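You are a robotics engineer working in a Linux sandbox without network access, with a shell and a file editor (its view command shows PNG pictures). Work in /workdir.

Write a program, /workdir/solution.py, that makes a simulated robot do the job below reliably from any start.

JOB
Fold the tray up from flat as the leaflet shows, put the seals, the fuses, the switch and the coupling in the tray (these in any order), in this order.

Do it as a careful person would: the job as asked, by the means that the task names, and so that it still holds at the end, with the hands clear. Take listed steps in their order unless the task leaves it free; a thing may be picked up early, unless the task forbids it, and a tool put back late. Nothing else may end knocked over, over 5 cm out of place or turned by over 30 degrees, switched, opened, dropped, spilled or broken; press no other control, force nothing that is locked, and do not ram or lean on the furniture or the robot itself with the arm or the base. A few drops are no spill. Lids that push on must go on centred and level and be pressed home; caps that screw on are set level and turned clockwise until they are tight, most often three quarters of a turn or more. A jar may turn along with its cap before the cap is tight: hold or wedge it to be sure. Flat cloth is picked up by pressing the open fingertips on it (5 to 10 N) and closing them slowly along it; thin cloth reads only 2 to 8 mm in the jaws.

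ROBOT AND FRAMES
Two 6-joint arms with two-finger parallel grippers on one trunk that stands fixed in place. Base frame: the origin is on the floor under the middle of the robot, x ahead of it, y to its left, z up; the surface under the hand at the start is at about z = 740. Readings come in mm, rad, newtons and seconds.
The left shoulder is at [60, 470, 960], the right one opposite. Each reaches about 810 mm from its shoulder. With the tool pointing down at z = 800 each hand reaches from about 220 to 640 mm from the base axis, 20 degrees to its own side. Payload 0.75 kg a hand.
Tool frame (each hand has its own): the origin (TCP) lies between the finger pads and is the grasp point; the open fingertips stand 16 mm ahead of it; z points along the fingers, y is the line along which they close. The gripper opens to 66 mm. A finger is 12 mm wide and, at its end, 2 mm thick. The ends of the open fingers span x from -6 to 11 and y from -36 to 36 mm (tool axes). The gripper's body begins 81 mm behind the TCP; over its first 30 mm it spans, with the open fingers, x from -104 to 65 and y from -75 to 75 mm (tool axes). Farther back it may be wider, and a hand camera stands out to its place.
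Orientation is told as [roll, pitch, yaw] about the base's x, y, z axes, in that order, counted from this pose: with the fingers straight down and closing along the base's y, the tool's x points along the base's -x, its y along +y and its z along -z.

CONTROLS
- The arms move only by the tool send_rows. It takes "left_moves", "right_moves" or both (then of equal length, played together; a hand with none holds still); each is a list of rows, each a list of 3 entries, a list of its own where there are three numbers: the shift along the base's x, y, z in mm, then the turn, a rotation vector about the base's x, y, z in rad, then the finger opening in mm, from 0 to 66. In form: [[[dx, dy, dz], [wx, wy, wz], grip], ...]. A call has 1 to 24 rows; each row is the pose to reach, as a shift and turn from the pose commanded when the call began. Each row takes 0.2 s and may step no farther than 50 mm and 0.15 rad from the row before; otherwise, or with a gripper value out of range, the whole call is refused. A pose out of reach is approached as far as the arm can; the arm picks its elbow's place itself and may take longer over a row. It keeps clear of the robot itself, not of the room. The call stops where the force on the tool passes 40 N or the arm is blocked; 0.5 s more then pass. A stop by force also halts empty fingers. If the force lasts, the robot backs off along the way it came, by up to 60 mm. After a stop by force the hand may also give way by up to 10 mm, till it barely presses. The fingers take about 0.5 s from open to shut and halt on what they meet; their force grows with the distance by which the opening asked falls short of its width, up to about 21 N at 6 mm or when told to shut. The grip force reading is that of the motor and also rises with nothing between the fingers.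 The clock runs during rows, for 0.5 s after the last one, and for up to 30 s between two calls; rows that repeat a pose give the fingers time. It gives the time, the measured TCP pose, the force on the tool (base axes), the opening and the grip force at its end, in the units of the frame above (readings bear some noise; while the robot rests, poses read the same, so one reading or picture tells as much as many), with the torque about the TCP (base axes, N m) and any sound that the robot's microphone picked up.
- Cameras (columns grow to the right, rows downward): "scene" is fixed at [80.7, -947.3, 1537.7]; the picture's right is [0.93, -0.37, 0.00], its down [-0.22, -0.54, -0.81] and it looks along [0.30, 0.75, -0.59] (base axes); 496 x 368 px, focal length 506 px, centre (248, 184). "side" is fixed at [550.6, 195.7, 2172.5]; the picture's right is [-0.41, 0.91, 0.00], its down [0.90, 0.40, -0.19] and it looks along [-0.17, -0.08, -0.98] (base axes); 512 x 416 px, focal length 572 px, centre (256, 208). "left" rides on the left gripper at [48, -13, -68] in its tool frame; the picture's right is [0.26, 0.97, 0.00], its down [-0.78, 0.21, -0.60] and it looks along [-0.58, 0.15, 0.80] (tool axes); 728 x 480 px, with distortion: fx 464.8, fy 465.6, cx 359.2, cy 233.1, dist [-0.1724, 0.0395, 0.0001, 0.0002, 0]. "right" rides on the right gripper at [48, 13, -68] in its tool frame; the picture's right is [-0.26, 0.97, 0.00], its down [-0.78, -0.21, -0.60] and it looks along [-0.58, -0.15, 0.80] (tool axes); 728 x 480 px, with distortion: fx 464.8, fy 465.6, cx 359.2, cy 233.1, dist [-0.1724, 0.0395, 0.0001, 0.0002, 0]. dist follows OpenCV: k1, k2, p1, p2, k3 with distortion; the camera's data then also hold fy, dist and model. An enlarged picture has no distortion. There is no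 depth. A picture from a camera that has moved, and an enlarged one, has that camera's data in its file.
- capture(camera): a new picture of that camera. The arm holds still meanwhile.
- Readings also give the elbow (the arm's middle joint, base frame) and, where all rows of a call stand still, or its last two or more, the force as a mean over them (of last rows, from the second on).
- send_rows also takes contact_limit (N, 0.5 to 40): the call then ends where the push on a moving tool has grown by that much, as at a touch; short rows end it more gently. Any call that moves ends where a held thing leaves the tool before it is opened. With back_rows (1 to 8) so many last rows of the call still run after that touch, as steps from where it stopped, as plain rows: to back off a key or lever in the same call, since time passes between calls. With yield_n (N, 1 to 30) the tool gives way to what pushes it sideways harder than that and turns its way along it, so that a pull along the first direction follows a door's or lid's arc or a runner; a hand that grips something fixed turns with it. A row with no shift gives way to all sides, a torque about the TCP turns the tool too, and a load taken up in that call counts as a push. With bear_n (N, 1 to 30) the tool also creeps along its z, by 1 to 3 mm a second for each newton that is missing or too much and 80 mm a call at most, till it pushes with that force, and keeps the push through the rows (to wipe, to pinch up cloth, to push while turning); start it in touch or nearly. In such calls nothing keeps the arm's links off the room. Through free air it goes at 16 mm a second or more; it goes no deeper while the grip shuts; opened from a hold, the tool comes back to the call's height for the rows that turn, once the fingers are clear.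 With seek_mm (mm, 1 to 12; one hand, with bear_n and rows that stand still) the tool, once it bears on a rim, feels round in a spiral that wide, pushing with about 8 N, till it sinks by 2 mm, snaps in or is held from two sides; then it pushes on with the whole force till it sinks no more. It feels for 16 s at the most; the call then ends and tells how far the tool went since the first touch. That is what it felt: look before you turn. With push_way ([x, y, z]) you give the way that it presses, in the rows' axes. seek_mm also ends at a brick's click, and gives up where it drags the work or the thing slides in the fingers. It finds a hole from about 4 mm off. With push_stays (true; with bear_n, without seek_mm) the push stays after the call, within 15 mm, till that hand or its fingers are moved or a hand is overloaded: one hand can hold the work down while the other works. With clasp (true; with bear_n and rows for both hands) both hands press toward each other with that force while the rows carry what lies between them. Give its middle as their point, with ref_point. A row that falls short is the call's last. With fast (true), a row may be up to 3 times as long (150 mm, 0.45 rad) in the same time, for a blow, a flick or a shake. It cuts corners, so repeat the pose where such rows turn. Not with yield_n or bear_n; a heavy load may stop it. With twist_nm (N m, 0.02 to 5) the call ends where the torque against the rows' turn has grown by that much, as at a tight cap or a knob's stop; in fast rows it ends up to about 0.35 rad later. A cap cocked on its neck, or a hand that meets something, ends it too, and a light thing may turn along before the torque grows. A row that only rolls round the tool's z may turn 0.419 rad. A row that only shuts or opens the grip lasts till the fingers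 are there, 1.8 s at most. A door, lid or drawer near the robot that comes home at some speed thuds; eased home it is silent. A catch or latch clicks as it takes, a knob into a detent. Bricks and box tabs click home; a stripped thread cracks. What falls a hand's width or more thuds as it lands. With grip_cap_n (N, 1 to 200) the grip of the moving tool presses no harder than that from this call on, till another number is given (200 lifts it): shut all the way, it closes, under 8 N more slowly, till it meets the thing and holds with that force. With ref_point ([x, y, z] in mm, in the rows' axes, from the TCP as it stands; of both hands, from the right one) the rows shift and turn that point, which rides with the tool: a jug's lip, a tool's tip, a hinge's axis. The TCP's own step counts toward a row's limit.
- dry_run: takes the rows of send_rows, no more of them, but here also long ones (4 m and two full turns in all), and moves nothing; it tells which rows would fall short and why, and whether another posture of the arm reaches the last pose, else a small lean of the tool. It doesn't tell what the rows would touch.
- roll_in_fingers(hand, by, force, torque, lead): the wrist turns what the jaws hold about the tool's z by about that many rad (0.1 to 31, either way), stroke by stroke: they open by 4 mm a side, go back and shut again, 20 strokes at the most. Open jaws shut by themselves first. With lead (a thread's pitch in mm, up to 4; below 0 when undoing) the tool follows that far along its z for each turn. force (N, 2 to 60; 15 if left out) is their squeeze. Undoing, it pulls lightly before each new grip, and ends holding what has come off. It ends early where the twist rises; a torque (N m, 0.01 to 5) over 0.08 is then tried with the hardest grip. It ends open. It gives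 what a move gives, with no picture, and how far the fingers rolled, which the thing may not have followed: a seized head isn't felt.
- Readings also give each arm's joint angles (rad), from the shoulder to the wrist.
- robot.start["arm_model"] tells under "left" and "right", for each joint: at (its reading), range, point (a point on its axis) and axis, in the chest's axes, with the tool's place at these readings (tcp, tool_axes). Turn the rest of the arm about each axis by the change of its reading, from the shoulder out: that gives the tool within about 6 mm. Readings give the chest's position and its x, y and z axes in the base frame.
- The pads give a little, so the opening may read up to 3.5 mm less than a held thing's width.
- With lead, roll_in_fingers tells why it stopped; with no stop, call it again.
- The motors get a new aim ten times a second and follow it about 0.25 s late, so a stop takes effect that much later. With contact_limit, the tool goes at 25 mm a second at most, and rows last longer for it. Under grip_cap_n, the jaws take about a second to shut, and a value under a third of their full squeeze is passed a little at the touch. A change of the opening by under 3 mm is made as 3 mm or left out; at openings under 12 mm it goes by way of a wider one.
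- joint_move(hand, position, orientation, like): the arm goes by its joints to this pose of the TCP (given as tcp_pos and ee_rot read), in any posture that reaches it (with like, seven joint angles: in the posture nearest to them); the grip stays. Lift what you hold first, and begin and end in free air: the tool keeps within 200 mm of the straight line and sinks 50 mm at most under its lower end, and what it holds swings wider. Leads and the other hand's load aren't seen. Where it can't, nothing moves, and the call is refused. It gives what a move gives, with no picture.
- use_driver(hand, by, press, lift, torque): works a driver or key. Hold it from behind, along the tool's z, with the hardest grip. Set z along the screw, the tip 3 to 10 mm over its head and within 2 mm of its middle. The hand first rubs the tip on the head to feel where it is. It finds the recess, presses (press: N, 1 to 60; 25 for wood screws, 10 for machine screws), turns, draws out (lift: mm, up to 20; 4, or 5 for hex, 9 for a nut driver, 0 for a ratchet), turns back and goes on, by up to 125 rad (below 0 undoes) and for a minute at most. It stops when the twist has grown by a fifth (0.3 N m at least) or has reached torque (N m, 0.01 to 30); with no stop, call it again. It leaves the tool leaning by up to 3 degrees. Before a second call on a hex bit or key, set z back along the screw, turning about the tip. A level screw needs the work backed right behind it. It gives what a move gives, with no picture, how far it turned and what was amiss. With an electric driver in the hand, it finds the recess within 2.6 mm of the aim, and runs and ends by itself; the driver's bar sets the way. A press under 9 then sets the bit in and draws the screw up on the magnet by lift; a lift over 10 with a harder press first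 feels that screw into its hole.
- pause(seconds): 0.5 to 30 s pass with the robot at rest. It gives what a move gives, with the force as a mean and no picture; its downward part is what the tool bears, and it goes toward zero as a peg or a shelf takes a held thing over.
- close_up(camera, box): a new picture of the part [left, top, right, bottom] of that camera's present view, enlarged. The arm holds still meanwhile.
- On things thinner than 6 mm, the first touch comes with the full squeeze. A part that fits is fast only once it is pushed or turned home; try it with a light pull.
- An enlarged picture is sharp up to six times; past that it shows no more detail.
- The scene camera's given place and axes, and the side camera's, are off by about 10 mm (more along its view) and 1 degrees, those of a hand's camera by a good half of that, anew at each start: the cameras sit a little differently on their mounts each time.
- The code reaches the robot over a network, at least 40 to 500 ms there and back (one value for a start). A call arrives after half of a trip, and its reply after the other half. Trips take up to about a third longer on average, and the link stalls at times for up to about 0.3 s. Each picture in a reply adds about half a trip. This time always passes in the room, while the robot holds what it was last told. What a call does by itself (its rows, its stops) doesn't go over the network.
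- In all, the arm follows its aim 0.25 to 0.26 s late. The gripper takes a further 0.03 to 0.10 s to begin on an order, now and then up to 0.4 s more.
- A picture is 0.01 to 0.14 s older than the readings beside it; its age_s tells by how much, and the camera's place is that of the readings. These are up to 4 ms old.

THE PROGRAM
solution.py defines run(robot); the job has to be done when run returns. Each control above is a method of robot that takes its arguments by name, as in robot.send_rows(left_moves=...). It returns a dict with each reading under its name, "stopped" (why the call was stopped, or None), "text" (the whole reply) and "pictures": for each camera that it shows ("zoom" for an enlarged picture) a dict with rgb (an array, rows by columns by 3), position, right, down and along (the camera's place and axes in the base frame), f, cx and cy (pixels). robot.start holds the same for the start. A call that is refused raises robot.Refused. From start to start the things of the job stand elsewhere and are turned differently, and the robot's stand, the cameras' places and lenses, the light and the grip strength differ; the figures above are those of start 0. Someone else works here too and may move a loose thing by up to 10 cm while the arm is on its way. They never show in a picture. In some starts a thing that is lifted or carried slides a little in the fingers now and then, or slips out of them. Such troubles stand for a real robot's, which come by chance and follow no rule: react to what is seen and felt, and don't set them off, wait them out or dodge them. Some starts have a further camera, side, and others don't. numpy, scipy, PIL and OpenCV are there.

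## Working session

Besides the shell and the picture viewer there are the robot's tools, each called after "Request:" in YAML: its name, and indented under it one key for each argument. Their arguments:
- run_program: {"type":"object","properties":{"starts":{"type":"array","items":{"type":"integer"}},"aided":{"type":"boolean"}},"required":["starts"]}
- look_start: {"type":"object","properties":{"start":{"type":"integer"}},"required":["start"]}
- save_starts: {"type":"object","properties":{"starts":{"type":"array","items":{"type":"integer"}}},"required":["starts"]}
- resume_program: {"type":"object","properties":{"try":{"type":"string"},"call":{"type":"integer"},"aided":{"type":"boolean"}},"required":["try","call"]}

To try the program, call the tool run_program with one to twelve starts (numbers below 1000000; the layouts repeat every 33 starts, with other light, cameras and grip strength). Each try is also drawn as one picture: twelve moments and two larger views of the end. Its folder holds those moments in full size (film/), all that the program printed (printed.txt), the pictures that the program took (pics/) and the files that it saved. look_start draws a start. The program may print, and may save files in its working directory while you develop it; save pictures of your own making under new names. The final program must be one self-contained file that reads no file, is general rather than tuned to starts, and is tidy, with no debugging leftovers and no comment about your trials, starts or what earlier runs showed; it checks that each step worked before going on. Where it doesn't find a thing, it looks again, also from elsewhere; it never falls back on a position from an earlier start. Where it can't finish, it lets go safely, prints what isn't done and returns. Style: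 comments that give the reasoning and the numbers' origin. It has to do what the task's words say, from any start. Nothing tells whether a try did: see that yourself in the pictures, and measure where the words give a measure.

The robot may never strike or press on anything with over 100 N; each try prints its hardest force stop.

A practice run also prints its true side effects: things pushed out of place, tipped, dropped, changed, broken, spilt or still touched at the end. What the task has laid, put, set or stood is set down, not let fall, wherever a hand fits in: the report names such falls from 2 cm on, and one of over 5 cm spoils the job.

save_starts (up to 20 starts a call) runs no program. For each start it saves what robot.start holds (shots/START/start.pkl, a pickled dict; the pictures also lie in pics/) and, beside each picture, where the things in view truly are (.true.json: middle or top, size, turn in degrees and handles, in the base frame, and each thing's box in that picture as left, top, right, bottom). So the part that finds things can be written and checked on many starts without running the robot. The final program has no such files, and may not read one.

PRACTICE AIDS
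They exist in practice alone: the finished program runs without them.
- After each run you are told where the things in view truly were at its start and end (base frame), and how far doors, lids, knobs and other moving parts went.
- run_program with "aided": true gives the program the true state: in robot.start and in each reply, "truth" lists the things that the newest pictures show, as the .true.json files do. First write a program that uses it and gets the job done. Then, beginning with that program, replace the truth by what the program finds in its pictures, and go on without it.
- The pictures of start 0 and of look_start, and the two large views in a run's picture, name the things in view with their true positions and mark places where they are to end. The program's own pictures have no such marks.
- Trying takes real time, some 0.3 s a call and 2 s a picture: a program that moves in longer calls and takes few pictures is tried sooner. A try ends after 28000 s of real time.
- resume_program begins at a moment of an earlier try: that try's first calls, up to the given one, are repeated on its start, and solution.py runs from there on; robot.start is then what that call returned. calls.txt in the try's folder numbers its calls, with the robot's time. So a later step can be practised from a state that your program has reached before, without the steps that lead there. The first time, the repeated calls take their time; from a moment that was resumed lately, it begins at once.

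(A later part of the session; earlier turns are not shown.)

View /workdir/runs/083_start204/film.png

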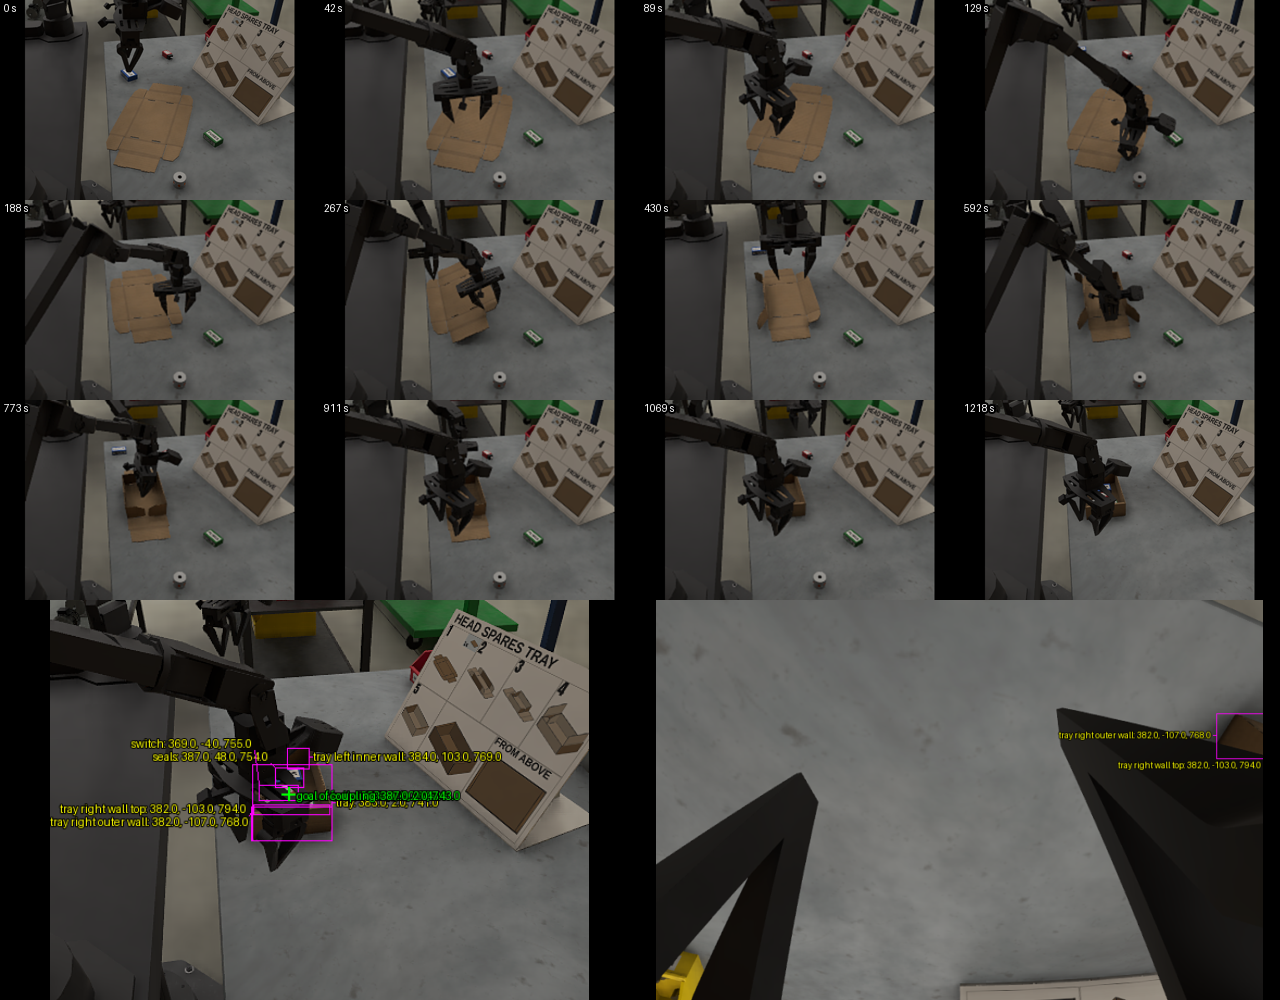

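Request:
run_program:
  starts: [212,213,214,215,216,217,218,219,220,221,222,223]
  aided: false

```text
start 212: the program ran to its end; ended at 1351 s after 595 calls; force stops 0; side effects: none; picture: runs/084_start212/film.png
truly, at the start (base frame, mm): tray middle [451.0, -55.0, 741.0], turned -81.0 degrees; seals middle [632.0, 309.0, 751.0], turned -65.0 degrees; tray inside top [455.0, -55.0, 743.0], turned -81.0 degrees; fuses middle [623.0, -269.0, 750.0], turned -17.0 degrees; switch middle [621.0, 100.0, 752.0], turned -117.0 degrees; coupling middle [452.0, -416.0, 755.0], turned -56.0 degrees; tray right front ear middle [382.0, -203.0, 741.0], turned to 0.0 degrees (shut 90.0, open 0.0); tray right outer wall middle [472.0, -189.0, 741.0], turned to 0.0 degrees (shut 90.0, open 0.0); tray right wall top middle [477.0, -218.0, 741.0], turned to 0.0 degrees (shut 90.0, open 0.0); tray right inner wall middle [482.0, -247.0, 741.0], turned to 0.0 degrees (shut 90.0, open 0.0); tray front wall middle [359.0, -70.0, 741.0], turned to 0.0 degrees (shut 90.0, open 0.0); tray right back ear middle [563.0, -174.0, 741.0], turned to 0.0 degrees (shut 90.0, open 0.0); tray back wall middle [543.0, -41.0, 741.0], turned to 0.0 degrees (shut 90.0, open 0.0); tray left front ear middle [339.0, 63.0, 741.0], turned to 0.0 degrees (shut 90.0, open 0.0); tray left outer wall middle [429.0, 78.0, 741.0], turned to 0.0 degrees (shut 90.0, open 0.0); tray left wall top middle [425.0, 107.0, 741.0], turned to 0.0 degrees (shut 90.0, open 0.0)
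truly, at the end (base frame, mm): tray middle [400.0, -5.0, 741.0], turned -94.0 degrees; seals middle [403.0, 41.0, 754.0], turned -5.0 degrees; tray inside top [404.0, -5.0, 743.0], turned -94.0 degrees; fuses middle [421.0, -60.0, 753.0], turned -5.0 degrees; switch middle [374.0, -10.0, 758.0], turned 176.0 degrees; coupling middle [369.0, -60.0, 758.0], turned -60.0 degrees; tray right wall top middle [392.0, -110.0, 795.0], turned to 89.9 degrees (shut 90.0, open 0.0); tray left wall top middle [408.0, 100.0, 795.0], turned to 89.8 degrees (shut 90.0, open 0.0); tray right front ear middle [355.0, -107.0, 767.0], turned to 89.6 degrees (shut 90.0, open 0.0); tray left front ear middle [371.0, 103.0, 767.0], turned to 89.6 degrees (shut 90.0, open 0.0); tray right outer wall middle [392.0, -113.0, 768.0], turned to 89.5 degrees (shut 90.0, open 0.0); tray right inner wall middle [392.0, -106.0, 768.0], turned to 89.3 degrees (shut 90.0, open 0.0); tray left outer wall middle [409.0, 104.0, 768.0], turned to 89.5 degrees (shut 90.0, open 0.0); tray left inner wall middle [408.0, 96.0, 768.0], turned to 89.4 degrees (shut 90.0, open 0.0); tray right back ear middle [429.0, -112.0, 767.0], turned to 89.6 degrees (shut 90.0, open 0.0); tray left back ear middle [445.0, 97.0, 767.0], turned to 89.6 degrees (shut 90.0, open 0.0)
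truly, parts that move: tray right front ear turns from 90 (shut) to 0 (open) degrees: 0 at the start, -66.8 to 163.8 on the way, 89.6 at the end; tray right outer wall turns from 90 (shut) to 0 (open) degrees: 0 at the start, 0 to 90.5 on the way, 89.5 at the end; tray right wall top turns from 90 (shut) to 0 (open) degrees: 0 at the start, 0 to 90.1 on the way, 89.9 at the end; tray right inner wall turns from 90 (shut) to 0 (open) degrees: 0 at the start, 0 to 109.4 on the way, 89.3 at the end; tray front wall turns from 90 (shut) to 0 (open) degrees: 0 at the start, -0.5 to 158 on the way, 89.6 at the end; tray right back ear turns from 90 (shut) to 0 (open) degrees: 0 at the start, -55.9 to 157.4 on the way, 89.6 at the end; tray back wall turns from 90 (shut) to 0 (open) degrees: 0 at the start, 0 to 155.7 on the way, 89.6 at the end; tray left front ear turns from 90 (shut) to 0 (open) degrees: 0 at the start, -66.8 to 162.3 on the way, 89.6 at the end
While trying to lift a long wall: stopped in row 9 (right hand): the held thing left the tool; the commanded pose is now the measured one
While trying to lift a long wall: stopped in row 11 (right hand): the held thing left the tool; the commanded pose is now the measured one
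The tray is folded, and the four parts lie in it.

start 213: the program ran to its end; ended at 1321 s after 603 calls; force stops 0; side effects: none; picture: runs/084_start213/film.png
truly, at the start (base frame, mm): tray middle [455.0, 96.0, 741.0], turned -99.0 degrees; seals middle [382.0, 374.0, 751.0], turned 115.0 degrees; tray inside top [459.0, 95.0, 743.0], turned -99.0 degrees; fuses middle [449.0, -244.0, 750.0], turned 27.0 degrees; switch middle [633.0, 291.0, 752.0], turned -173.0 degrees; coupling middle [368.0, -325.0, 755.0], turned -143.0 degrees; tray right front ear middle [344.0, -24.0, 742.0], turned to 0.0 degrees (shut 90.0, open 0.0); tray right inner wall middle [426.0, -96.0, 742.0], turned to 0.0 degrees (shut 90.0, open 0.0); tray right wall top middle [430.0, -67.0, 742.0], turned to 0.0 degrees (shut 90.0, open 0.0); tray right outer wall middle [435.0, -38.0, 741.0], turned to 0.0 degrees (shut 90.0, open 0.0); tray front wall middle [363.0, 110.0, 741.0], turned to 0.0 degrees (shut 90.0, open 0.0); tray left front ear middle [384.0, 242.0, 741.0], turned to 0.0 degrees (shut 90.0, open 0.0); tray right back ear middle [525.0, -51.0, 741.0], turned to 0.0 degrees (shut 90.0, open 0.0); tray left outer wall middle [475.0, 229.0, 741.0], turned to 0.0 degrees (shut 90.0, open 0.0); tray left wall top middle [480.0, 259.0, 741.0], turned to 0.0 degrees (shut 90.0, open 0.0); tray left inner wall middle [484.0, 288.0, 741.0], turned to 0.0 degrees (shut 90.0, open 0.0)
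truly, at the end (base frame, mm): tray middle [387.0, 1.0, 741.0], turned -90.0 degrees; seals middle [387.0, 48.0, 754.0], turned 179.0 degrees; tray inside top [391.0, 1.0, 743.0], turned -90.0 degrees; fuses middle [411.0, -52.0, 753.0], turned 0.0 degrees; switch middle [371.0, -5.0, 755.0], turned 178.0 degrees; coupling middle [356.0, -57.0, 758.0], turned -144.0 degrees; tray left wall top middle [387.0, 107.0, 795.0], turned to 89.2 degrees (shut 90.0, open 0.0); tray right wall top middle [386.0, -104.0, 795.0], turned to 89.1 degrees (shut 90.0, open 0.0); tray left front ear middle [350.0, 107.0, 767.0], turned to 89.6 degrees (shut 90.0, open 0.0); tray left outer wall middle [387.0, 110.0, 768.0], turned to 89.5 degrees (shut 90.0, open 0.0); tray right front ear middle [349.0, -104.0, 767.0], turned to 89.6 degrees (shut 90.0, open 0.0); tray right outer wall middle [386.0, -107.0, 768.0], turned to 89.5 degrees (shut 90.0, open 0.0); tray left inner wall middle [387.0, 103.0, 769.0], turned to 90.0 degrees (shut 90.0, open 0.0); tray right inner wall middle [386.0, -100.0, 769.0], turned to 90.2 degrees (shut 90.0, open 0.0); tray left back ear middle [425.0, 106.0, 767.0], turned to 89.6 degrees (shut 90.0, open 0.0); tray right back ear middle [424.0, -104.0, 767.0], turned to 89.6 degrees (shut 90.0, open 0.0)
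truly, parts that move: tray right front ear turns from 90 (shut) to 0 (open) degrees: 0 at the start, -31.3 to 160.7 on the way, 89.6 at the end; tray right inner wall turns from 90 (shut) to 0 (open) degrees: 0 at the start, 0 to 109.4 on the way, 90.2 at the end; tray right wall top turns from 90 (shut) to 0 (open) degrees: 0 at the start, 0 to 90.2 on the way, 89.1 at the end; tray right outer wall turns from 90 (shut) to 0 (open) degrees: 0 at the start, 0 to 90.5 on the way, 89.5 at the end; tray front wall turns from 90 (shut) to 0 (open) degrees: 0 at the start, -1.5 to 148.4 on the way, 89.8 at the end; tray left front ear turns from 90 (shut) to 0 (open) degrees: 0 at the start, -31.4 to 160.9 on the way, 89.6 at the end; tray right back ear turns from 90 (shut) to 0 (open) degrees: 0 at the start, -68.2 to 160.6 on the way, 89.6 at the end; tray left outer wall turns from 90 (shut) to 0 (open) degrees: 0 at the start, 0 to 90.5 on the way, 89.5 at the end
The tray is folded, and the four parts lie in it.

start 214: the program ran to its end; ended at 1259 s after 548 calls; force stops 0; side effects: none; picture: runs/084_start214/film.png
truly, at the start (base frame, mm): tray middle [460.0, -21.0, 741.0], turned -85.0 degrees; seals middle [441.0, 347.0, 751.0], turned 130.0 degrees; tray inside top [464.0, -20.0, 743.0], turned -85.0 degrees; fuses middle [619.0, -258.0, 750.0], turned -157.0 degrees; switch middle [628.0, 357.0, 752.0], turned 179.0 degrees; coupling middle [367.0, -262.0, 755.0], turned -30.0 degrees; tray right front ear middle [380.0, -162.0, 741.0], turned to 0.0 degrees (shut 90.0, open 0.0); tray right outer wall middle [471.0, -155.0, 741.0], turned to 0.0 degrees (shut 90.0, open 0.0); tray right wall top middle [474.0, -185.0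, 741.0], turned to 0.0 degrees (shut 90.0, open 0.0); tray right inner wall middle [476.0, -214.0, 741.0], turned to 0.0 degrees (shut 90.0, open 0.0); tray front wall middle [367.0, -29.0, 741.0], turned to 0.0 degrees (shut 90.0, open 0.0); tray right back ear middle [562.0, -147.0, 741.0], turned to 0.0 degrees (shut 90.0, open 0.0); tray back wall middle [553.0, -13.0, 741.0], turned to 0.0 degrees (shut 90.0, open 0.0); tray left inner wall middle [444.0, 173.0, 741.0], turned to 0.0 degrees (shut 90.0, open 0.0); tray left front ear middle [357.0, 106.0, 741.0], turned to 0.0 degrees (shut 90.0, open 0.0); tray left wall top middle [446.0, 143.0, 741.0], turned to 0.0 degrees (shut 90.0, open 0.0)
truly, at the end (base frame, mm): tray middle [408.0, 9.0, 741.0], turned -88.0 degrees; seals middle [408.0, 56.0, 754.0], turned -178.0 degrees; tray inside top [412.0, 9.0, 743.0], turned -88.0 degrees; fuses middle [434.0, -46.0, 753.0], turned -178.0 degrees; switch middle [394.0, 3.0, 755.0], turned -179.0 degrees; coupling middle [383.0, -48.0, 758.0], turned -31.0 degrees; tray left wall top middle [404.0, 115.0, 795.0], turned to 88.2 degrees (shut 90.0, open 0.0); tray left front ear middle [367.0, 113.0, 767.0], turned to 89.6 degrees (shut 90.0, open 0.0); tray left outer wall middle [404.0, 118.0, 768.0], turned to 89.5 degrees (shut 90.0, open 0.0); tray right wall top middle [411.0, -96.0, 795.0], turned to 89.4 degrees (shut 90.0, open 0.0); tray right front ear middle [374.0, -97.0, 767.0], turned to 89.6 degrees (shut 90.0, open 0.0); tray left inner wall middle [404.0, 111.0, 769.0], turned to 91.0 degrees (shut 90.0, open 0.0); tray right outer wall middle [411.0, -99.0, 768.0], turned to 89.5 degrees (shut 90.0, open 0.0); tray right inner wall middle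 [411.0, -92.0, 769.0], turned to 89.8 degrees (shut 90.0, open 0.0); tray left back ear middle [441.0, 116.0, 767.0], turned to 89.6 degrees (shut 90.0, open 0.0); tray right back ear middle [448.0, -94.0, 767.0], turned to 89.6 degrees (shut 90.0, open 0.0)
truly, parts that move: tray right front ear turns from 90 (shut) to 0 (open) degrees: 0 at the start, -64.6 to 161.6 on the way, 89.6 at the end; tray right outer wall turns from 90 (shut) to 0 (open) degrees: 0 at the start, -0.1 to 90.5 on the way, 89.5 at the end; tray right wall top turns from 90 (shut) to 0 (open) degrees: 0 at the start, 0 to 90.6 on the way, 89.4 at the end; tray right inner wall turns from 90 (shut) to 0 (open) degrees: 0 at the start, 0 to 110.2 on the way, 89.8 at the end; tray front wall turns from 90 (shut) to 0 (open) degrees: 0 at the start, -0.3 to 157.4 on the way, 90.1 at the end; tray right back ear turns from 90 (shut) to 0 (open) degrees: 0 at the start, -55.7 to 161.9 on the way, 89.6 at the end; tray back wall turns from 90 (shut) to 0 (open) degrees: 0 at the start, 0 to 155.7 on the way, 89.4 at the end; tray left inner wall turns from 90 (shut) to 0 (open) degrees: 0 at the start, 0 to 109.3 on the way, 91 at the end
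While trying to lift a long wall: stopped in row 17 (right hand): the held thing left the tool; the commanded pose is now the measured one
The tray is folded, and the four parts lie in it.

start 215: the program ran to its end; ended at 1303 s after 552 calls; force stops 0; side effects: none; picture: runs/084_start215/film.png
truly, at the start (base frame, mm): tray middle [455.0, -51.0, 741.0], turned 81.0 degrees; seals middle [294.0, 100.0, 751.0], turned 45.0 degrees; tray inside top [451.0, -50.0, 743.0], turned 81.0 degrees; fuses middle [256.0, -283.0, 750.0], turned 6.0 degrees; switch middle [393.0, 269.0, 752.0], turned 37.0 degrees; coupling middle [545.0, -306.0, 755.0], turned -80.0 degrees; tray left back ear middle [343.0, -169.0, 741.0], turned to 0.0 degrees (shut 90.0, open 0.0); tray left outer wall middle [433.0, -184.0, 741.0], turned to 0.0 degrees (shut 90.0, open 0.0); tray left wall top middle [428.0, -213.0, 741.0], turned to 0.0 degrees (shut 90.0, open 0.0); tray back wall middle [363.0, -36.0, 741.0], turned to 0.0 degrees (shut 90.0, open 0.0); tray left inner wall middle [424.0, -242.0, 741.0], turned to 0.0 degrees (shut 90.0, open 0.0); tray right back ear middle [386.0, 97.0, 741.0], turned to 0.0 degrees (shut 90.0, open 0.0); tray left front ear middle [524.0, -198.0, 741.0], turned to 0.0 degrees (shut 90.0, open 0.0); tray right outer wall middle [477.0, 82.0, 741.0], turned to 0.0 degrees (shut 90.0, open 0.0); tray right wall top middle [482.0, 112.0, 741.0], turned to 0.0 degrees (shut 90.0, open 0.0); tray right inner wall middle [486.0, 141.0, 741.0], turned to 0.0 degrees (shut 90.0, open 0.0)
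truly, at the end (base frame, mm): tray middle [384.0, -5.0, 741.0], turned 88.0 degrees; seals middle [388.0, 40.0, 754.0], turned -2.0 degrees; tray inside top [380.0, -5.0, 743.0], turned 88.0 degrees; fuses middle [408.0, -61.0, 753.0], turned -2.0 degrees; switch middle [396.0, -13.0, 755.0], turned -2.0 degrees; coupling middle [356.0, -61.0, 758.0], turned -81.0 degrees; tray left wall top middle [381.0, -111.0, 795.0], turned to 89.2 degrees (shut 90.0, open 0.0); tray right wall top middle [387.0, 100.0, 795.0], turned to 90.3 degrees (shut 90.0, open 0.0); tray left back ear middle [344.0, -109.0, 767.0], turned to 89.6 degrees (shut 90.0, open 0.0); tray left outer wall middle [381.0, -114.0, 768.0], turned to 89.5 degrees (shut 90.0, open 0.0); tray right back ear middle [350.0, 101.0, 767.0], turned to 89.6 degrees (shut 90.0, open 0.0); tray left inner wall middle [381.0, -107.0, 769.0], turned to 90.0 degrees (shut 90.0, open 0.0); tray right outer wall middle [388.0, 103.0, 768.0], turned to 89.5 degrees (shut 90.0, open 0.0); tray right inner wall middle [387.0, 96.0, 768.0], turned to 89.0 degrees (shut 90.0, open 0.0); tray left front ear middle [418.0, -112.0, 767.0], turned to 89.6 degrees (shut 90.0, open 0.0); tray back wall middle [318.0, -3.0, 768.0], turned to 89.8 degrees (shut 90.0, open 0.0)
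truly, parts that move: tray left back ear turns from 90 (shut) to 0 (open) degrees: 0 at the start, -61.9 to 161.5 on the way, 89.6 at the end; tray left outer wall turns from 90 (shut) to 0 (open) degrees: 0 at the start, 0 to 90.5 on the way, 89.5 at the end; tray left wall top turns from 90 (shut) to 0 (open) degrees: 0 at the start, 0 to 89.7 on the way, 89.2 at the end; tray back wall turns from 90 (shut) to 0 (open) degrees: 0 at the start, -0.1 to 156.5 on the way, 89.8 at the end; tray left inner wall turns from 90 (shut) to 0 (open) degrees: 0 at the start, 0 to 109.8 on the way, 90 at the end; tray right back ear turns from 90 (shut) to 0 (open) degrees: 0 at the start, -61.9 to 162.7 on the way, 89.6 at the end; tray left front ear turns from 90 (shut) to 0 (open) degrees: 0 at the start, -62.8 to 159.8 on the way, 89.6 at the end; tray right outer wall turns from 90 (shut) to 0 (open) degrees: 0 at the start, 0 to 90.5 on the way, 89.5 at the end
The tray is folded, and the four parts lie in it.

start 216: the program ran to its end; ended at 1180 s after 544 calls; force stops 0; side effects: none; picture: runs/084_start216/film.png
truly, at the start (base frame, mm): tray middle [378.0, -71.0, 741.0], turned -86.0 degrees; seals middle [313.0, 350.0, 751.0], turned 98.0 degrees; tray inside top [382.0, -71.0, 743.0], turned -86.0 degrees; fuses middle [353.0, -377.0, 750.0], turned -107.0 degrees; switch middle [432.0, 202.0, 752.0], turned -154.0 degrees; coupling middle [537.0, -371.0, 755.0], turned -161.0 degrees; tray left wall top middle [366.0, 93.0, 741.0], turned to 0.0 degrees (shut 90.0, open 0.0); tray left outer wall middle [368.0, 64.0, 741.0], turned to 0.0 degrees (shut 90.0, open 0.0); tray left inner wall middle [364.0, 123.0, 741.0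], turned to 0.0 degrees (shut 90.0, open 0.0); tray left front ear middle [277.0, 57.0, 741.0], turned to 0.0 degrees (shut 90.0, open 0.0); tray left back ear middle [460.0, 70.0, 741.0], turned to 0.0 degrees (shut 90.0, open 0.0); tray right wall top middle [389.0, -235.0, 741.0], turned to 0.0 degrees (shut 90.0, open 0.0); tray right outer wall middle [387.0, -206.0, 741.0], turned to 0.0 degrees (shut 90.0, open 0.0); tray right inner wall middle [391.0, -265.0, 741.0], turned to 0.0 degrees (shut 90.0, open 0.0); tray right front ear middle [295.0, -212.0, 741.0], turned to 0.0 degrees (shut 90.0, open 0.0); tray front wall middle [285.0, -78.0, 741.0], turned to 0.0 degrees (shut 90.0, open 0.0)
truly, at the end (base frame, mm): tray middle [409.0, -8.0, 741.0], turned -94.0 degrees; seals middle [414.0, 39.0, 754.0], turned 176.0 degrees; tray inside top [413.0, -8.0, 743.0], turned -94.0 degrees; fuses middle [428.0, -64.0, 753.0], turned 176.0 degrees; switch middle [392.0, -11.0, 755.0], turned 175.0 degrees; coupling middle [377.0, -60.0, 758.0], turned -164.0 degrees; tray right wall top middle [401.0, -113.0, 795.0], turned to 89.4 degrees (shut 90.0, open 0.0); tray right front ear middle [365.0, -110.0, 767.0], turned to 89.6 degrees (shut 90.0, open 0.0); tray right outer wall middle [401.0, -116.0, 768.0], turned to 89.5 degrees (shut 90.0, open 0.0); tray left wall top middle [416.0, 97.0, 794.0], turned to 91.4 degrees (shut 90.0, open 0.0); tray left front ear middle [379.0, 100.0, 767.0], turned to 89.6 degrees (shut 90.0, open 0.0); tray right inner wall middle [402.0, -109.0, 769.0], turned to 89.8 degrees (shut 90.0, open 0.0); tray left outer wall middle [416.0, 101.0, 768.0], turned to 89.5 degrees (shut 90.0, open 0.0); tray right back ear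 middle [439.0, -115.0, 767.0], turned to 89.6 degrees (shut 90.0, open 0.0); tray left inner wall middle [415.0, 94.0, 768.0], turned to 87.9 degrees (shut 90.0, open 0.0); tray left back ear middle [453.0, 95.0, 767.0], turned to 89.6 degrees (shut 90.0, open 0.0)
truly, parts that move: tray left wall top turns from 90 (shut) to 0 (open) degrees: 0 at the start, 0 to 91.4 on the way, 91.4 at the end; tray left outer wall turns from 90 (shut) to 0 (open) degrees: 0 at the start, 0 to 90.5 on the way, 89.5 at the end; tray left inner wall turns from 90 (shut) to 0 (open) degrees: 0 at the start, 0 to 109.6 on the way, 87.9 at the end; tray left front ear turns from 90 (shut) to 0 (open) degrees: 0 at the start, -71.3 to 161 on the way, 89.6 at the end; tray left back ear turns from 90 (shut) to 0 (open) degrees: 0 at the start, -67.8 to 161.9 on the way, 89.6 at the end; tray right wall top turns from 90 (shut) to 0 (open) degrees: 0 at the start, 0 to 90.6 on the way, 89.4 at the end; tray right outer wall turns from 90 (shut) to 0 (open) degrees: 0 at the start, -3.3 to 90.5 on the way, 89.5 at the end; tray right inner wall turns from 90 (shut) to 0 (open) degrees: 0 at the start, 0 to 109.5 on the way, 89.8 at the end
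The tray is folded, and the four parts lie in it.

start 217: the program ran to its end; ended at 1265 s after 551 calls; force stops 0; side effects: none; picture: runs/084_start217/film.png
truly, at the start (base frame, mm): tray middle [339.0, -47.0, 741.0], turned -72.0 degrees; seals middle [510.0, 229.0, 751.0], turned -112.0 degrees; tray inside top [342.0, -46.0, 743.0], turned -72.0 degrees; fuses middle [541.0, -133.0, 750.0], turned 171.0 degrees; switch middle [316.0, 307.0, 752.0], turned -103.0 degrees; coupling middle [323.0, -337.0, 755.0], turned 151.0 degrees; tray left back ear middle [383.0, 109.0, 741.0], turned to 0.0 degrees (shut 90.0, open 0.0); tray right front ear middle [294.0, -204.0, 741.0], turned to 0.0 degrees (shut 90.0, open 0.0); tray right outer wall middle [381.0, -175.0, 741.0], turned to 0.0 degrees (shut 90.0, open 0.0); tray left inner wall middle [277.0, 137.0, 741.0], turned to 0.0 degrees (shut 90.0, open 0.0); tray left wall top middle [287.0, 109.0, 741.0], turned to 0.0 degrees (shut 90.0, open 0.0); tray right wall top middle [391.0, -204.0, 741.0], turned to 0.0 degrees (shut 90.0, open 0.0); tray front wall middle [250.0, -77.0, 741.0], turned to 0.0 degrees (shut 90.0, open 0.0); tray left outer wall middle [296.0, 81.0, 741.0], turned to 0.0 degrees (shut 90.0, open 0.0); tray right inner wall middle [400.0, -232.0, 741.0], turned to 0.0 degrees (shut 90.0, open 0.0); tray right back ear middle [468.0, -146.0, 741.0], turned to 0.0 degrees (shut 90.0, open 0.0)
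truly, at the end (base frame, mm): tray middle [389.0, 7.0, 741.0], turned -91.0 degrees; seals middle [396.0, 54.0, 754.0], turned 178.0 degrees; tray inside top [393.0, 7.0, 743.0], turned -91.0 degrees; fuses middle [414.0, -50.0, 753.0], turned 179.0 degrees; switch middle [377.0, 0.0, 755.0], turned 176.0 degrees; coupling middle [358.0, -47.0, 758.0], turned 148.0 degrees; tray left wall top middle [392.0, 112.0, 795.0], turned to 89.7 degrees (shut 90.0, open 0.0); tray left front ear middle [355.0, 113.0, 767.0], turned to 89.6 degrees (shut 90.0, open 0.0); tray right wall top middle [386.0, -98.0, 795.0], turned to 90.0 degrees (shut 90.0, open 0.0); tray left outer wall middle [392.0, 116.0, 768.0], turned to 89.5 degrees (shut 90.0, open 0.0); tray right front ear middle [349.0, -97.0, 767.0], turned to 89.6 degrees (shut 90.0, open 0.0); tray left inner wall middle [391.0, 108.0, 768.0], turned to 89.5 degrees (shut 90.0, open 0.0); tray right outer wall middle [386.0, -101.0, 768.0], turned to 89.5 degrees (shut 90.0, open 0.0); tray right inner wall middle [386.0, -94.0, 768.0], turned to 89.3 degrees (shut 90.0, open 0.0); tray left back ear middle [429.0, 111.0, 767.0], turned to 89.6 degrees (shut 90.0, open 0.0); tray right back ear middle [423.0, -99.0, 767.0], turned to 89.6 degrees (shut 90.0, open 0.0)
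truly, parts that move: tray left back ear turns from 90 (shut) to 0 (open) degrees: 0 at the start, -68.2 to 159.9 on the way, 89.6 at the end; tray right front ear turns from 90 (shut) to 0 (open) degrees: 0 at the start, -53.2 to 162 on the way, 89.6 at the end; tray right outer wall turns from 90 (shut) to 0 (open) degrees: 0 at the start, 0 to 90.5 on the way, 89.5 at the end; tray left inner wall turns from 90 (shut) to 0 (open) degrees: 0 at the start, 0 to 110.3 on the way, 89.5 at the end; tray left wall top turns from 90 (shut) to 0 (open) degrees: 0 at the start, 0 to 90 on the way, 89.7 at the end; tray right wall top turns from 90 (shut) to 0 (open) degrees: 0 at the start, 0 to 90.3 on the way, 90 at the end; tray front wall turns from 90 (shut) to 0 (open) degrees: 0 at the start, -0.6 to 154.2 on the way, 90.2 at the end; tray left outer wall turns from 90 (shut) to 0 (open) degrees: 0 at the start, 0 to 90.5 on the way, 89.5 at the end
The tray is folded, and the four parts lie in it.

start 218: the program ran to its end; ended at 1240 s after 528 calls; force stops 0; side effects: none; picture: runs/084_start218/film.png
truly, at the start (base frame, mm): tray middle [378.0, -35.0, 741.0], turned -125.0 degrees; seals middle [376.0, 270.0, 751.0], turned -26.0 degrees; tray inside top [381.0, -38.0, 743.0], turned -125.0 degrees; fuses middle [510.0, -322.0, 750.0], turned -165.0 degrees; switch middle [509.0, 271.0, 752.0], turned 18.0 degrees; coupling middle [301.0, -320.0, 755.0], turned 30.0 degrees; tray right back ear middle [376.0, -198.0, 741.0], turned to 0.0 degrees (shut 90.0, open 0.0); tray left front ear middle [380.0, 127.0, 741.0], turned to 0.0 degrees (shut 90.0, open 0.0); tray front wall middle [302.0, 18.0, 741.0], turned to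 0.0 degrees (shut 90.0, open 0.0); tray left outer wall middle [456.0, 75.0, 741.0], turned to 0.0 degrees (shut 90.0, open 0.0); tray back wall middle [454.0, -89.0, 741.0], turned to 0.0 degrees (shut 90.0, open 0.0); tray left wall top middle [473.0, 99.0, 741.0], turned to 0.0 degrees (shut 90.0, open 0.0); tray right wall top middle [283.0, -170.0, 741.0], turned to 0.0 degrees (shut 90.0, open 0.0); tray right outer wall middle [300.0, -146.0, 741.0], turned to 0.0 degrees (shut 90.0, open 0.0); tray right inner wall middle [266.0, -194.0, 741.0], turned to 0.0 degrees (shut 90.0, open 0.0); tray left inner wall middle [490.0, 124.0, 741.0], turned to 0.0 degrees (shut 90.0, open 0.0)
truly, at the end (base frame, mm): tray middle [394.0, 9.0, 741.0], turned -85.0 degrees; seals middle [393.0, 55.0, 754.0], turned 4.0 degrees; tray inside top [398.0, 9.0, 743.0], turned -85.0 degrees; fuses middle [424.0, -45.0, 753.0], turned -175.0 degrees; switch middle [410.0, 3.0, 755.0], turned 5.0 degrees; coupling middle [370.0, -49.0, 758.0], turned 35.0 degrees; tray left wall top middle [386.0, 114.0, 795.0], turned to 88.6 degrees (shut 90.0, open 0.0); tray left front ear middle [349.0, 110.0, 767.0], turned to 89.6 degrees (shut 90.0, open 0.0); tray left outer wall middle [386.0, 117.0, 768.0], turned to 89.5 degrees (shut 90.0, open 0.0); tray right wall top middle [403.0, -96.0, 794.0], turned to 91.2 degrees (shut 90.0, open 0.0); tray left inner wall middle [386.0, 110.0, 769.0], turned to 90.6 degrees (shut 90.0, open 0.0); tray right front ear middle [365.0, -99.0, 767.0], turned to 89.6 degrees (shut 90.0, open 0.0); tray left back ear middle [423.0, 116.0, 767.0], turned to 89.6 degrees (shut 90.0, open 0.0); tray right outer wall middle [403.0, -100.0, 768.0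], turned to 89.5 degrees (shut 90.0, open 0.0); tray right inner wall middle [402.0, -92.0, 768.0], turned to 88.0 degrees (shut 90.0, open 0.0); tray right back ear middle [440.0, -93.0, 767.0], turned to 89.6 degrees (shut 90.0, open 0.0)
truly, parts that move: tray right back ear turns from 90 (shut) to 0 (open) degrees: 0 at the start, -68.2 to 161.3 on the way, 89.6 at the end; tray left front ear turns from 90 (shut) to 0 (open) degrees: 0 at the start, -68.7 to 162.3 on the way, 89.6 at the end; tray front wall turns from 90 (shut) to 0 (open) degrees: 0 at the start, 0 to 158.9 on the way, 89.4 at the end; tray left outer wall turns from 90 (shut) to 0 (open) degrees: 0 at the start, -0.4 to 90.5 on the way, 89.5 at the end; tray back wall turns from 90 (shut) to 0 (open) degrees: 0 at the start, 0 to 157.9 on the way, 89.3 at the end; tray left wall top turns from 90 (shut) to 0 (open) degrees: 0 at the start, -0.8 to 89.3 on the way, 88.6 at the end; tray right wall top turns from 90 (shut) to 0 (open) degrees: 0 at the start, 0 to 91.2 on the way, 91.2 at the end; tray right outer wall turns from 90 (shut) to 0 (open) degrees: 0 at the start, 0 to 90.5 on the way, 89.5 at the end
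The tray is folded, and the four parts lie in it.

start 219: the program ran to its end; ended at 1300 s after 544 calls; force stops 0; side effects: none; picture: runs/084_start219/film.png
truly, at the start (base frame, mm): tray middle [401.0, -96.0, 741.0], turned 59.0 degrees; seals middle [445.0, 341.0, 751.0], turned -16.0 degrees; tray inside top [398.0, -94.0, 743.0], turned 59.0 degrees; fuses middle [375.0, -440.0, 750.0], turned 96.0 degrees; switch middle [411.0, 252.0, 752.0], turned -47.0 degrees; coupling middle [557.0, -106.0, 755.0], turned -150.0 degrees; tray right back ear middle [392.0, 66.0, 741.0], turned to 0.0 degrees (shut 90.0, open 0.0); tray back wall middle [321.0, -49.0, 741.0], turned to 0.0 degrees (shut 90.0, open 0.0); tray right outer wall middle [471.0, 19.0, 741.0], turned to 0.0 degrees (shut 90.0, open 0.0); tray right wall top middle [486.0, 45.0, 741.0], turned to 0.0 degrees (shut 90.0, open 0.0); tray right inner wall middle [501.0, 70.0, 741.0], turned to 0.0 degrees (shut 90.0, open 0.0); tray left outer wall middle [332.0, -212.0, 741.0], turned to 0.0 degrees (shut 90.0, open 0.0); tray left wall top middle [317.0, -238.0, 741.0], turned to 0.0 degrees (shut 90.0, open 0.0); tray left front ear middle [411.0, -259.0, 741.0], turned to 0.0 degrees (shut 90.0, open 0.0); tray left inner wall middle [302.0, -263.0, 741.0], turned to 0.0 degrees (shut 90.0, open 0.0); tray left back ear middle [254.0, -165.0, 741.0], turned to 0.0 degrees (shut 90.0, open 0.0)
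truly, at the end (base frame, mm): tray middle [379.0, -10.0, 741.0], turned 90.0 degrees; seals middle [382.0, 38.0, 754.0], turned 0.0 degrees; tray inside top [375.0, -10.0, 743.0], turned 90.0 degrees; fuses middle [398.0, -66.0, 753.0], turned 179.0 degrees; switch middle [392.0, -15.0, 755.0], turned 0.0 degrees; coupling middle [352.0, -67.0, 758.0], turned 167.0 degrees; tray left wall top middle [378.0, -115.0, 795.0], turned to 90.2 degrees (shut 90.0, open 0.0); tray left back ear middle [341.0, -115.0, 767.0], turned to 89.6 degrees (shut 90.0, open 0.0); tray left outer wall middle [378.0, -118.0, 768.0], turned to 89.5 degrees (shut 90.0, open 0.0); tray right wall top middle [379.0, 96.0, 795.0], turned to 89.6 degrees (shut 90.0, open 0.0); tray left inner wall middle [378.0, -111.0, 768.0], turned to 89.0 degrees (shut 90.0, open 0.0); tray right back ear middle [342.0, 96.0, 767.0], turned to 89.6 degrees (shut 90.0, open 0.0); tray right outer wall middle [379.0, 99.0, 768.0], turned to 89.5 degrees (shut 90.0, open 0.0); tray left front ear middle [415.0, -115.0, 767.0], turned to 89.6 degrees (shut 90.0, open 0.0); tray right inner wall middle [379.0, 92.0, 768.0], turned to 89.6 degrees (shut 90.0, open 0.0); tray right front ear middle [416.0, 95.0, 767.0], turned to 89.6 degrees (shut 90.0, open 0.0)
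truly, parts that move: tray right back ear turns from 90 (shut) to 0 (open) degrees: 0 at the start, -61.3 to 162.6 on the way, 89.6 at the end; tray back wall turns from 90 (shut) to 0 (open) degrees: 0 at the start, 0 to 156.5 on the way, 89.8 at the end; tray right outer wall turns from 90 (shut) to 0 (open) degrees: 0 at the start, 0 to 90.5 on the way, 89.5 at the end; tray right wall top turns from 90 (shut) to 0 (open) degrees: 0 at the start, 0 to 90.1 on the way, 89.6 at the end; tray right inner wall turns from 90 (shut) to 0 (open) degrees: 0 at the start, 0 to 109.9 on the way, 89.6 at the end; tray left outer wall turns from 90 (shut) to 0 (open) degrees: 0 at the start, 0 to 90.5 on the way, 89.5 at the end; tray left wall top turns from 90 (shut) to 0 (open) degrees: 0 at the start, 0 to 90.4 on the way, 90.2 at the end; tray left front ear turns from 90 (shut) to 0 (open) degrees: 0 at the start, -64.5 to 160.8 on the way, 89.6 at the end
The tray is folded, and the four parts lie in it.

start 220: the program ran to its end; ended at 1333 s after 595 calls; force stops 0; side effects: none; picture: runs/084_start220/film.png
truly, at the start (base frame, mm): tray middle [473.0, 38.0, 741.0], turned -86.0 degrees; seals middle [316.0, 250.0, 751.0], turned -49.0 degrees; tray inside top [477.0, 38.0, 743.0], turned -86.0 degrees; fuses middle [444.0, -245.0, 750.0], turned -130.0 degrees; switch middle [500.0, 326.0, 752.0], turned 60.0 degrees; coupling middle [532.0, -247.0, 755.0], turned -116.0 degrees; tray left front ear middle [371.0, 165.0, 741.0], turned to 0.0 degrees (shut 90.0, open 0.0); tray left outer wall middle [463.0, 172.0, 741.0], turned to 0.0 degrees (shut 90.0, open 0.0); tray left wall top middle [460.0, 202.0, 741.0], turned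 to 0.0 degrees (shut 90.0, open 0.0); tray left inner wall middle [458.0, 231.0, 741.0], turned to 0.0 degrees (shut 90.0, open 0.0); tray front wall middle [380.0, 31.0, 741.0], turned to 0.0 degrees (shut 90.0, open 0.0); tray left back ear middle [554.0, 179.0, 741.0], turned to 0.0 degrees (shut 90.0, open 0.0); tray right front ear middle [391.0, -103.0, 741.0], turned to 0.0 degrees (shut 90.0, open 0.0); tray right outer wall middle [482.0, -97.0, 741.0], turned to 0.0 degrees (shut 90.0, open 0.0); tray right wall top middle [485.0, -127.0, 741.0], turned to 0.0 degrees (shut 90.0, open 0.0); tray back wall middle [565.0, 45.0, 741.0], turned to 0.0 degrees (shut 90.0, open 0.0)
truly, at the end (base frame, mm): tray middle [387.0, -2.0, 741.0], turned -90.0 degrees; seals middle [387.0, 43.0, 754.0], turned 0.0 degrees; tray inside top [391.0, -2.0, 743.0], turned -90.0 degrees; fuses middle [412.0, -57.0, 753.0], turned -180.0 degrees; switch middle [406.0, -11.0, 755.0], turned 1.0 degrees; coupling middle [361.0, -59.0, 758.0], turned -115.0 degrees; tray left wall top middle [386.0, 103.0, 795.0], turned to 90.4 degrees (shut 90.0, open 0.0); tray left front ear middle [349.0, 102.0, 767.0], turned to 89.6 degrees (shut 90.0, open 0.0); tray right wall top middle [388.0, -108.0, 795.0], turned to 90.0 degrees (shut 90.0, open 0.0); tray left outer wall middle [386.0, 106.0, 768.0], turned to 89.5 degrees (shut 90.0, open 0.0); tray right front ear middle [351.0, -108.0, 767.0], turned to 89.6 degrees (shut 90.0, open 0.0); tray left inner wall middle [386.0, 99.0, 768.0], turned to 88.9 degrees (shut 90.0, open 0.0); tray right outer wall middle [388.0, -111.0, 768.0], turned to 89.5 degrees (shut 90.0, open 0.0); tray right inner wall middle [388.0, -104.0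, 768.0], turned to 89.2 degrees (shut 90.0, open 0.0); tray left back ear middle [423.0, 103.0, 767.0], turned to 89.6 degrees (shut 90.0, open 0.0); tray right back ear middle [425.0, -107.0, 767.0], turned to 89.6 degrees (shut 90.0, open 0.0)
truly, parts that move: tray left front ear turns from 90 (shut) to 0 (open) degrees: 0 at the start, -53.7 to 162.3 on the way, 89.6 at the end; tray left outer wall turns from 90 (shut) to 0 (open) degrees: 0 at the start, -0.1 to 90.5 on the way, 89.5 at the end; tray left wall top turns from 90 (shut) to 0 (open) degrees: 0 at the start, 0 to 90.4 on the way, 90.4 at the end; tray left inner wall turns from 90 (shut) to 0 (open) degrees: 0 at the start, 0 to 110.1 on the way, 88.9 at the end; tray front wall turns from 90 (shut) to 0 (open) degrees: 0 at the start, -0.6 to 154.2 on the way, 90.2 at the end; tray left back ear turns from 90 (shut) to 0 (open) degrees: 0 at the start, -62.3 to 160.7 on the way, 89.6 at the end; tray right front ear turns from 90 (shut) to 0 (open) degrees: 0 at the start, -53.7 to 162.2 on the way, 89.6 at the end; tray right outer wall turns from 90 (shut) to 0 (open) degrees: 0 at the start, 0 to 90.5 on the way, 89.5 at the end
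While trying to lift a long wall: stopped in row 11 (left hand): the held thing left the tool; the commanded pose is now the measured one
The tray is folded, and the four parts lie in it.

start 221: the program ran to its end; ended at 1188 s after 522 calls; force stops 0; side effects: none; picture: runs/084_start221/film.png
truly, at the start (base frame, mm): tray middle [406.0, -23.0, 741.0], turned 118.0 degrees; seals middle [401.0, 344.0, 751.0], turned -40.0 degrees; tray inside top [402.0, -25.0, 743.0], turned 118.0 degrees; fuses middle [312.0, -364.0, 750.0], turned -116.0 degrees; switch middle [596.0, 109.0, 752.0], turned 161.0 degrees; coupling middle [623.0, -299.0, 755.0], turned 77.0 degrees; tray left back ear middle [389.0, -185.0, 741.0], turned to 0.0 degrees (shut 90.0, open 0.0); tray left outer wall middle [470.0, -142.0, 741.0], turned to 0.0 degrees (shut 90.0, open 0.0); tray left wall top middle [484.0, -168.0, 741.0], turned to 0.0 degrees (shut 90.0, open 0.0); tray back wall middle [324.0, -67.0, 741.0], turned to 0.0 degrees (shut 90.0, open 0.0); tray left inner wall middle [498.0, -194.0, 741.0], turned to 0.0 degrees (shut 90.0, open 0.0); tray right back ear middle [261.0, 52.0, 741.0], turned to 0.0 degrees (shut 90.0, open 0.0); tray right outer wall middle [341.0, 96.0, 741.0], turned to 0.0 degrees (shut 90.0, open 0.0); tray right wall top middle [327.0, 122.0, 741.0], turned to 0.0 degrees (shut 90.0, open 0.0); tray left front ear middle [550.0, -98.0, 741.0], turned to 0.0 degrees (shut 90.0, open 0.0); tray right inner wall middle [313.0, 148.0, 741.0], turned to 0.0 degrees (shut 90.0, open 0.0)
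truly, at the end (base frame, mm): tray middle [393.0, -9.0, 741.0], turned 86.0 degrees; seals middle [400.0, 36.0, 754.0], turned -4.0 degrees; tray inside top [389.0, -9.0, 743.0], turned 86.0 degrees; fuses middle [413.0, -67.0, 753.0], turned 176.0 degrees; switch middle [378.0, -15.0, 755.0], turned 174.0 degrees; coupling middle [362.0, -63.0, 758.0], turned 74.0 degrees; tray left wall top middle [386.0, -114.0, 795.0], turned to 89.4 degrees (shut 90.0, open 0.0); tray left back ear middle [349.0, -111.0, 767.0], turned to 89.6 degrees (shut 90.0, open 0.0); tray left outer wall middle [386.0, -117.0, 768.0], turned to 89.5 degrees (shut 90.0, open 0.0); tray right wall top middle [401.0, 96.0, 795.0], turned to 88.2 degrees (shut 90.0, open 0.0); tray right back ear middle [363.0, 98.0, 767.0], turned to 89.6 degrees (shut 90.0, open 0.0); tray left inner wall middle [386.0, -110.0, 769.0], turned to 89.8 degrees (shut 90.0, open 0.0); tray right outer wall middle [401.0, 99.0, 768.0], turned to 89.5 degrees (shut 90.0, open 0.0); tray left front ear middle [423.0, -117.0, 767.0], turned to 89.6 degrees (shut 90.0, open 0.0); tray right inner wall middle [400.0, 92.0, 769.0], turned to 91.0 degrees (shut 90.0, open 0.0); tray right front ear middle [438.0, 93.0, 767.0], turned to 89.6 degrees (shut 90.0, open 0.0)
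truly, parts that move: tray left back ear turns from 90 (shut) to 0 (open) degrees: 0 at the start, -64 to 162.8 on the way, 89.6 at the end; tray left outer wall turns from 90 (shut) to 0 (open) degrees: 0 at the start, 0 to 90.5 on the way, 89.5 at the end; tray left wall top turns from 90 (shut) to 0 (open) degrees: 0 at the start, 0 to 89.5 on the way, 89.4 at the end; tray back wall turns from 90 (shut) to 0 (open) degrees: 0 at the start, -0.1 to 157.3 on the way, 89.4 at the end; tray left inner wall turns from 90 (shut) to 0 (open) degrees: 0 at the start, 0 to 108.7 on the way, 89.8 at the end; tray right back ear turns from 90 (shut) to 0 (open) degrees: 0 at the start, -64 to 161.8 on the way, 89.6 at the end; tray right outer wall turns from 90 (shut) to 0 (open) degrees: 0 at the start, 0 to 90.5 on the way, 89.5 at the end; tray right wall top turns from 90 (shut) to 0 (open) degrees: 0 at the start, 0 to 89.3 on the way, 88.2 at the end
The tray is folded, and the four parts lie in it.

start 222: the program ran to its end; ended at 1281 s after 566 calls; force stops 0; side effects: none; picture: runs/084_start222/film.png
truly, at the start (base frame, mm): tray middle [411.0, -25.0, 741.0], turned -108.0 degrees; seals middle [365.0, 331.0, 751.0], turned -52.0 degrees; tray inside top [415.0, -26.0, 743.0], turned -108.0 degrees; fuses middle [623.0, -128.0, 750.0], turned -28.0 degrees; switch middle [616.0, 248.0, 752.0], turned 161.0 degrees; coupling middle [429.0, -273.0, 755.0], turned 67.0 degrees; tray right front ear middle [283.0, -125.0, 741.0], turned to 0.0 degrees (shut 90.0, open 0.0); tray right outer wall middle [370.0, -154.0, 741.0], turned to 0.0 degrees (shut 90.0, open 0.0); tray right wall top middle [361.0, -182.0, 741.0],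 turned to 0.0 degrees (shut 90.0, open 0.0); tray front wall middle [322.0, 3.0, 741.0], turned to 0.0 degrees (shut 90.0, open 0.0); tray right inner wall middle [352.0, -210.0, 741.0], turned to 0.0 degrees (shut 90.0, open 0.0); tray left inner wall middle [470.0, 160.0, 741.0], turned to 0.0 degrees (shut 90.0, open 0.0); tray left front ear middle [364.0, 131.0, 741.0], turned to 0.0 degrees (shut 90.0, open 0.0); tray right back ear middle [458.0, -181.0, 741.0], turned to 0.0 degrees (shut 90.0, open 0.0); tray left wall top middle [461.0, 132.0, 741.0], turned to 0.0 degrees (shut 90.0, open 0.0); tray left outer wall middle [452.0, 104.0, 741.0], turned to 0.0 degrees (shut 90.0, open 0.0)
truly, at the end (base frame, mm): tray middle [385.0, 8.0, 741.0], turned -87.0 degrees; seals middle [382.0, 57.0, 754.0], turned 3.0 degrees; tray inside top [389.0, 8.0, 743.0], turned -87.0 degrees; fuses middle [413.0, -46.0, 753.0], turned 2.0 degrees; switch middle [372.0, 4.0, 755.0], turned -178.0 degrees; coupling middle [355.0, -47.0, 758.0], turned 69.0 degrees; tray left wall top middle [379.0, 113.0, 795.0], turned to 89.5 degrees (shut 90.0, open 0.0); tray left front ear middle [342.0, 111.0, 767.0], turned to 89.6 degrees (shut 90.0, open 0.0); tray left outer wall middle [379.0, 117.0, 768.0], turned to 89.5 degrees (shut 90.0, open 0.0); tray right wall top middle [390.0, -97.0, 794.0], turned to 90.8 degrees (shut 90.0, open 0.0); tray left inner wall middle [380.0, 109.0, 769.0], turned to 89.8 degrees (shut 90.0, open 0.0); tray right front ear middle [353.0, -99.0, 767.0], turned to 89.6 degrees (shut 90.0, open 0.0); tray right outer wall middle [390.0, -100.0, 768.0], turned to 89.5 degrees (shut 90.0, open 0.0); tray left back ear middle [417.0, 115.0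, 767.0], turned to 89.6 degrees (shut 90.0, open 0.0); tray right inner wall middle [390.0, -93.0, 768.0], turned to 88.4 degrees (shut 90.0, open 0.0); tray right back ear middle [427.0, -95.0, 767.0], turned to 89.6 degrees (shut 90.0, open 0.0)
truly, parts that move: tray right front ear turns from 90 (shut) to 0 (open) degrees: 0 at the start, -52.6 to 162.6 on the way, 89.6 at the end; tray right outer wall turns from 90 (shut) to 0 (open) degrees: 0 at the start, 0 to 90.5 on the way, 89.5 at the end; tray right wall top turns from 90 (shut) to 0 (open) degrees: 0 at the start, 0 to 90.8 on the way, 90.8 at the end; tray front wall turns from 90 (shut) to 0 (open) degrees: 0 at the start, -0.9 to 153.9 on the way, 89.4 at the end; tray right inner wall turns from 90 (shut) to 0 (open) degrees: 0 at the start, 0 to 108.9 on the way, 88.4 at the end; tray left inner wall turns from 90 (shut) to 0 (open) degrees: 0 at the start, 0 to 109.4 on the way, 89.8 at the end; tray left front ear turns from 90 (shut) to 0 (open) degrees: 0 at the start, -52.6 to 162.1 on the way, 89.6 at the end; tray right back ear turns from 90 (shut) to 0 (open) degrees: 0 at the start, -67.8 to 160.7 on the way, 89.6 at the end
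The tray is folded, and the four parts lie in it.

start 223: the program ran to its end; ended at 1185 s after 547 calls; force stops 0; side effects: none; picture: runs/084_start223/film.png
truly, at the start (base frame, mm): tray middle [398.0, 55.0, 741.0], turned -106.0 degrees; seals middle [264.0, 330.0, 751.0], turned -76.0 degrees; tray inside top [402.0, 53.0, 743.0], turned -106.0 degrees; fuses middle [340.0, -246.0, 750.0], turned -32.0 degrees; switch middle [429.0, 322.0, 752.0], turned 118.0 degrees; coupling middle [473.0, -168.0, 755.0], turned -84.0 degrees; tray right wall top middle [351.0, -104.0, 741.0], turned to 0.0 degrees (shut 90.0, open 0.0); tray right outer wall middle [360.0, -75.0, 741.0], turned to 0.0 degrees (shut 90.0, open 0.0); tray right inner wall middle [343.0, -132.0, 741.0], turned to 0.0 degrees (shut 90.0, open 0.0); tray right front ear middle [272.0, -49.0, 741.0], turned to 0.0 degrees (shut 90.0, open 0.0); tray right back ear middle [448.0, -100.0, 741.0], turned to 0.0 degrees (shut 90.0, open 0.0); tray left front ear middle [348.0, 209.0, 741.0], turned to 0.0 degrees (shut 90.0, open 0.0); tray front wall middle [309.0, 81.0, 741.0], turned to 0.0 degrees (shut 90.0, open 0.0); tray back wall middle [487.0, 28.0, 741.0], turned to 0.0 degrees (shut 90.0, open 0.0); tray left wall top middle [444.0, 213.0, 741.0], turned to 0.0 degrees (shut 90.0, open 0.0); tray left outer wall middle [436.0, 184.0, 741.0], turned to 0.0 degrees (shut 90.0, open 0.0)
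truly, at the end (base frame, mm): tray middle [385.0, -6.0, 741.0], turned -86.0 degrees; seals middle [380.0, 39.0, 754.0], turned 4.0 degrees; tray inside top [389.0, -6.0, 743.0], turned -86.0 degrees; fuses middle [411.0, -59.0, 753.0], turned 4.0 degrees; switch middle [373.0, -14.0, 755.0], turned -176.0 degrees; coupling middle [362.0, -64.0, 758.0], turned -80.0 degrees; tray right wall top middle [392.0, -111.0, 795.0], turned to 89.3 degrees (shut 90.0, open 0.0); tray right front ear middle [355.0, -114.0, 767.0], turned to 89.6 degrees (shut 90.0, open 0.0); tray left wall top middle [377.0, 99.0, 795.0], turned to 90.4 degrees (shut 90.0, open 0.0); tray right outer wall middle [393.0, -115.0, 768.0], turned to 89.5 degrees (shut 90.0, open 0.0); tray left front ear middle [340.0, 96.0, 767.0], turned to 89.6 degrees (shut 90.0, open 0.0); tray right inner wall middle [392.0, -108.0, 769.0], turned to 89.9 degrees (shut 90.0, open 0.0); tray left outer wall middle [377.0, 102.0, 768.0], turned to 89.5 degrees (shut 90.0, open 0.0); tray left inner wall middle [378.0, 95.0, 768.0], turned to 88.8 degrees (shut 90.0, open 0.0); tray right back ear middle [430.0, -109.0, 767.0], turned to 89.6 degrees (shut 90.0, open 0.0); tray left back ear middle [414.0, 101.0, 767.0], turned to 89.6 degrees (shut 90.0, open 0.0)
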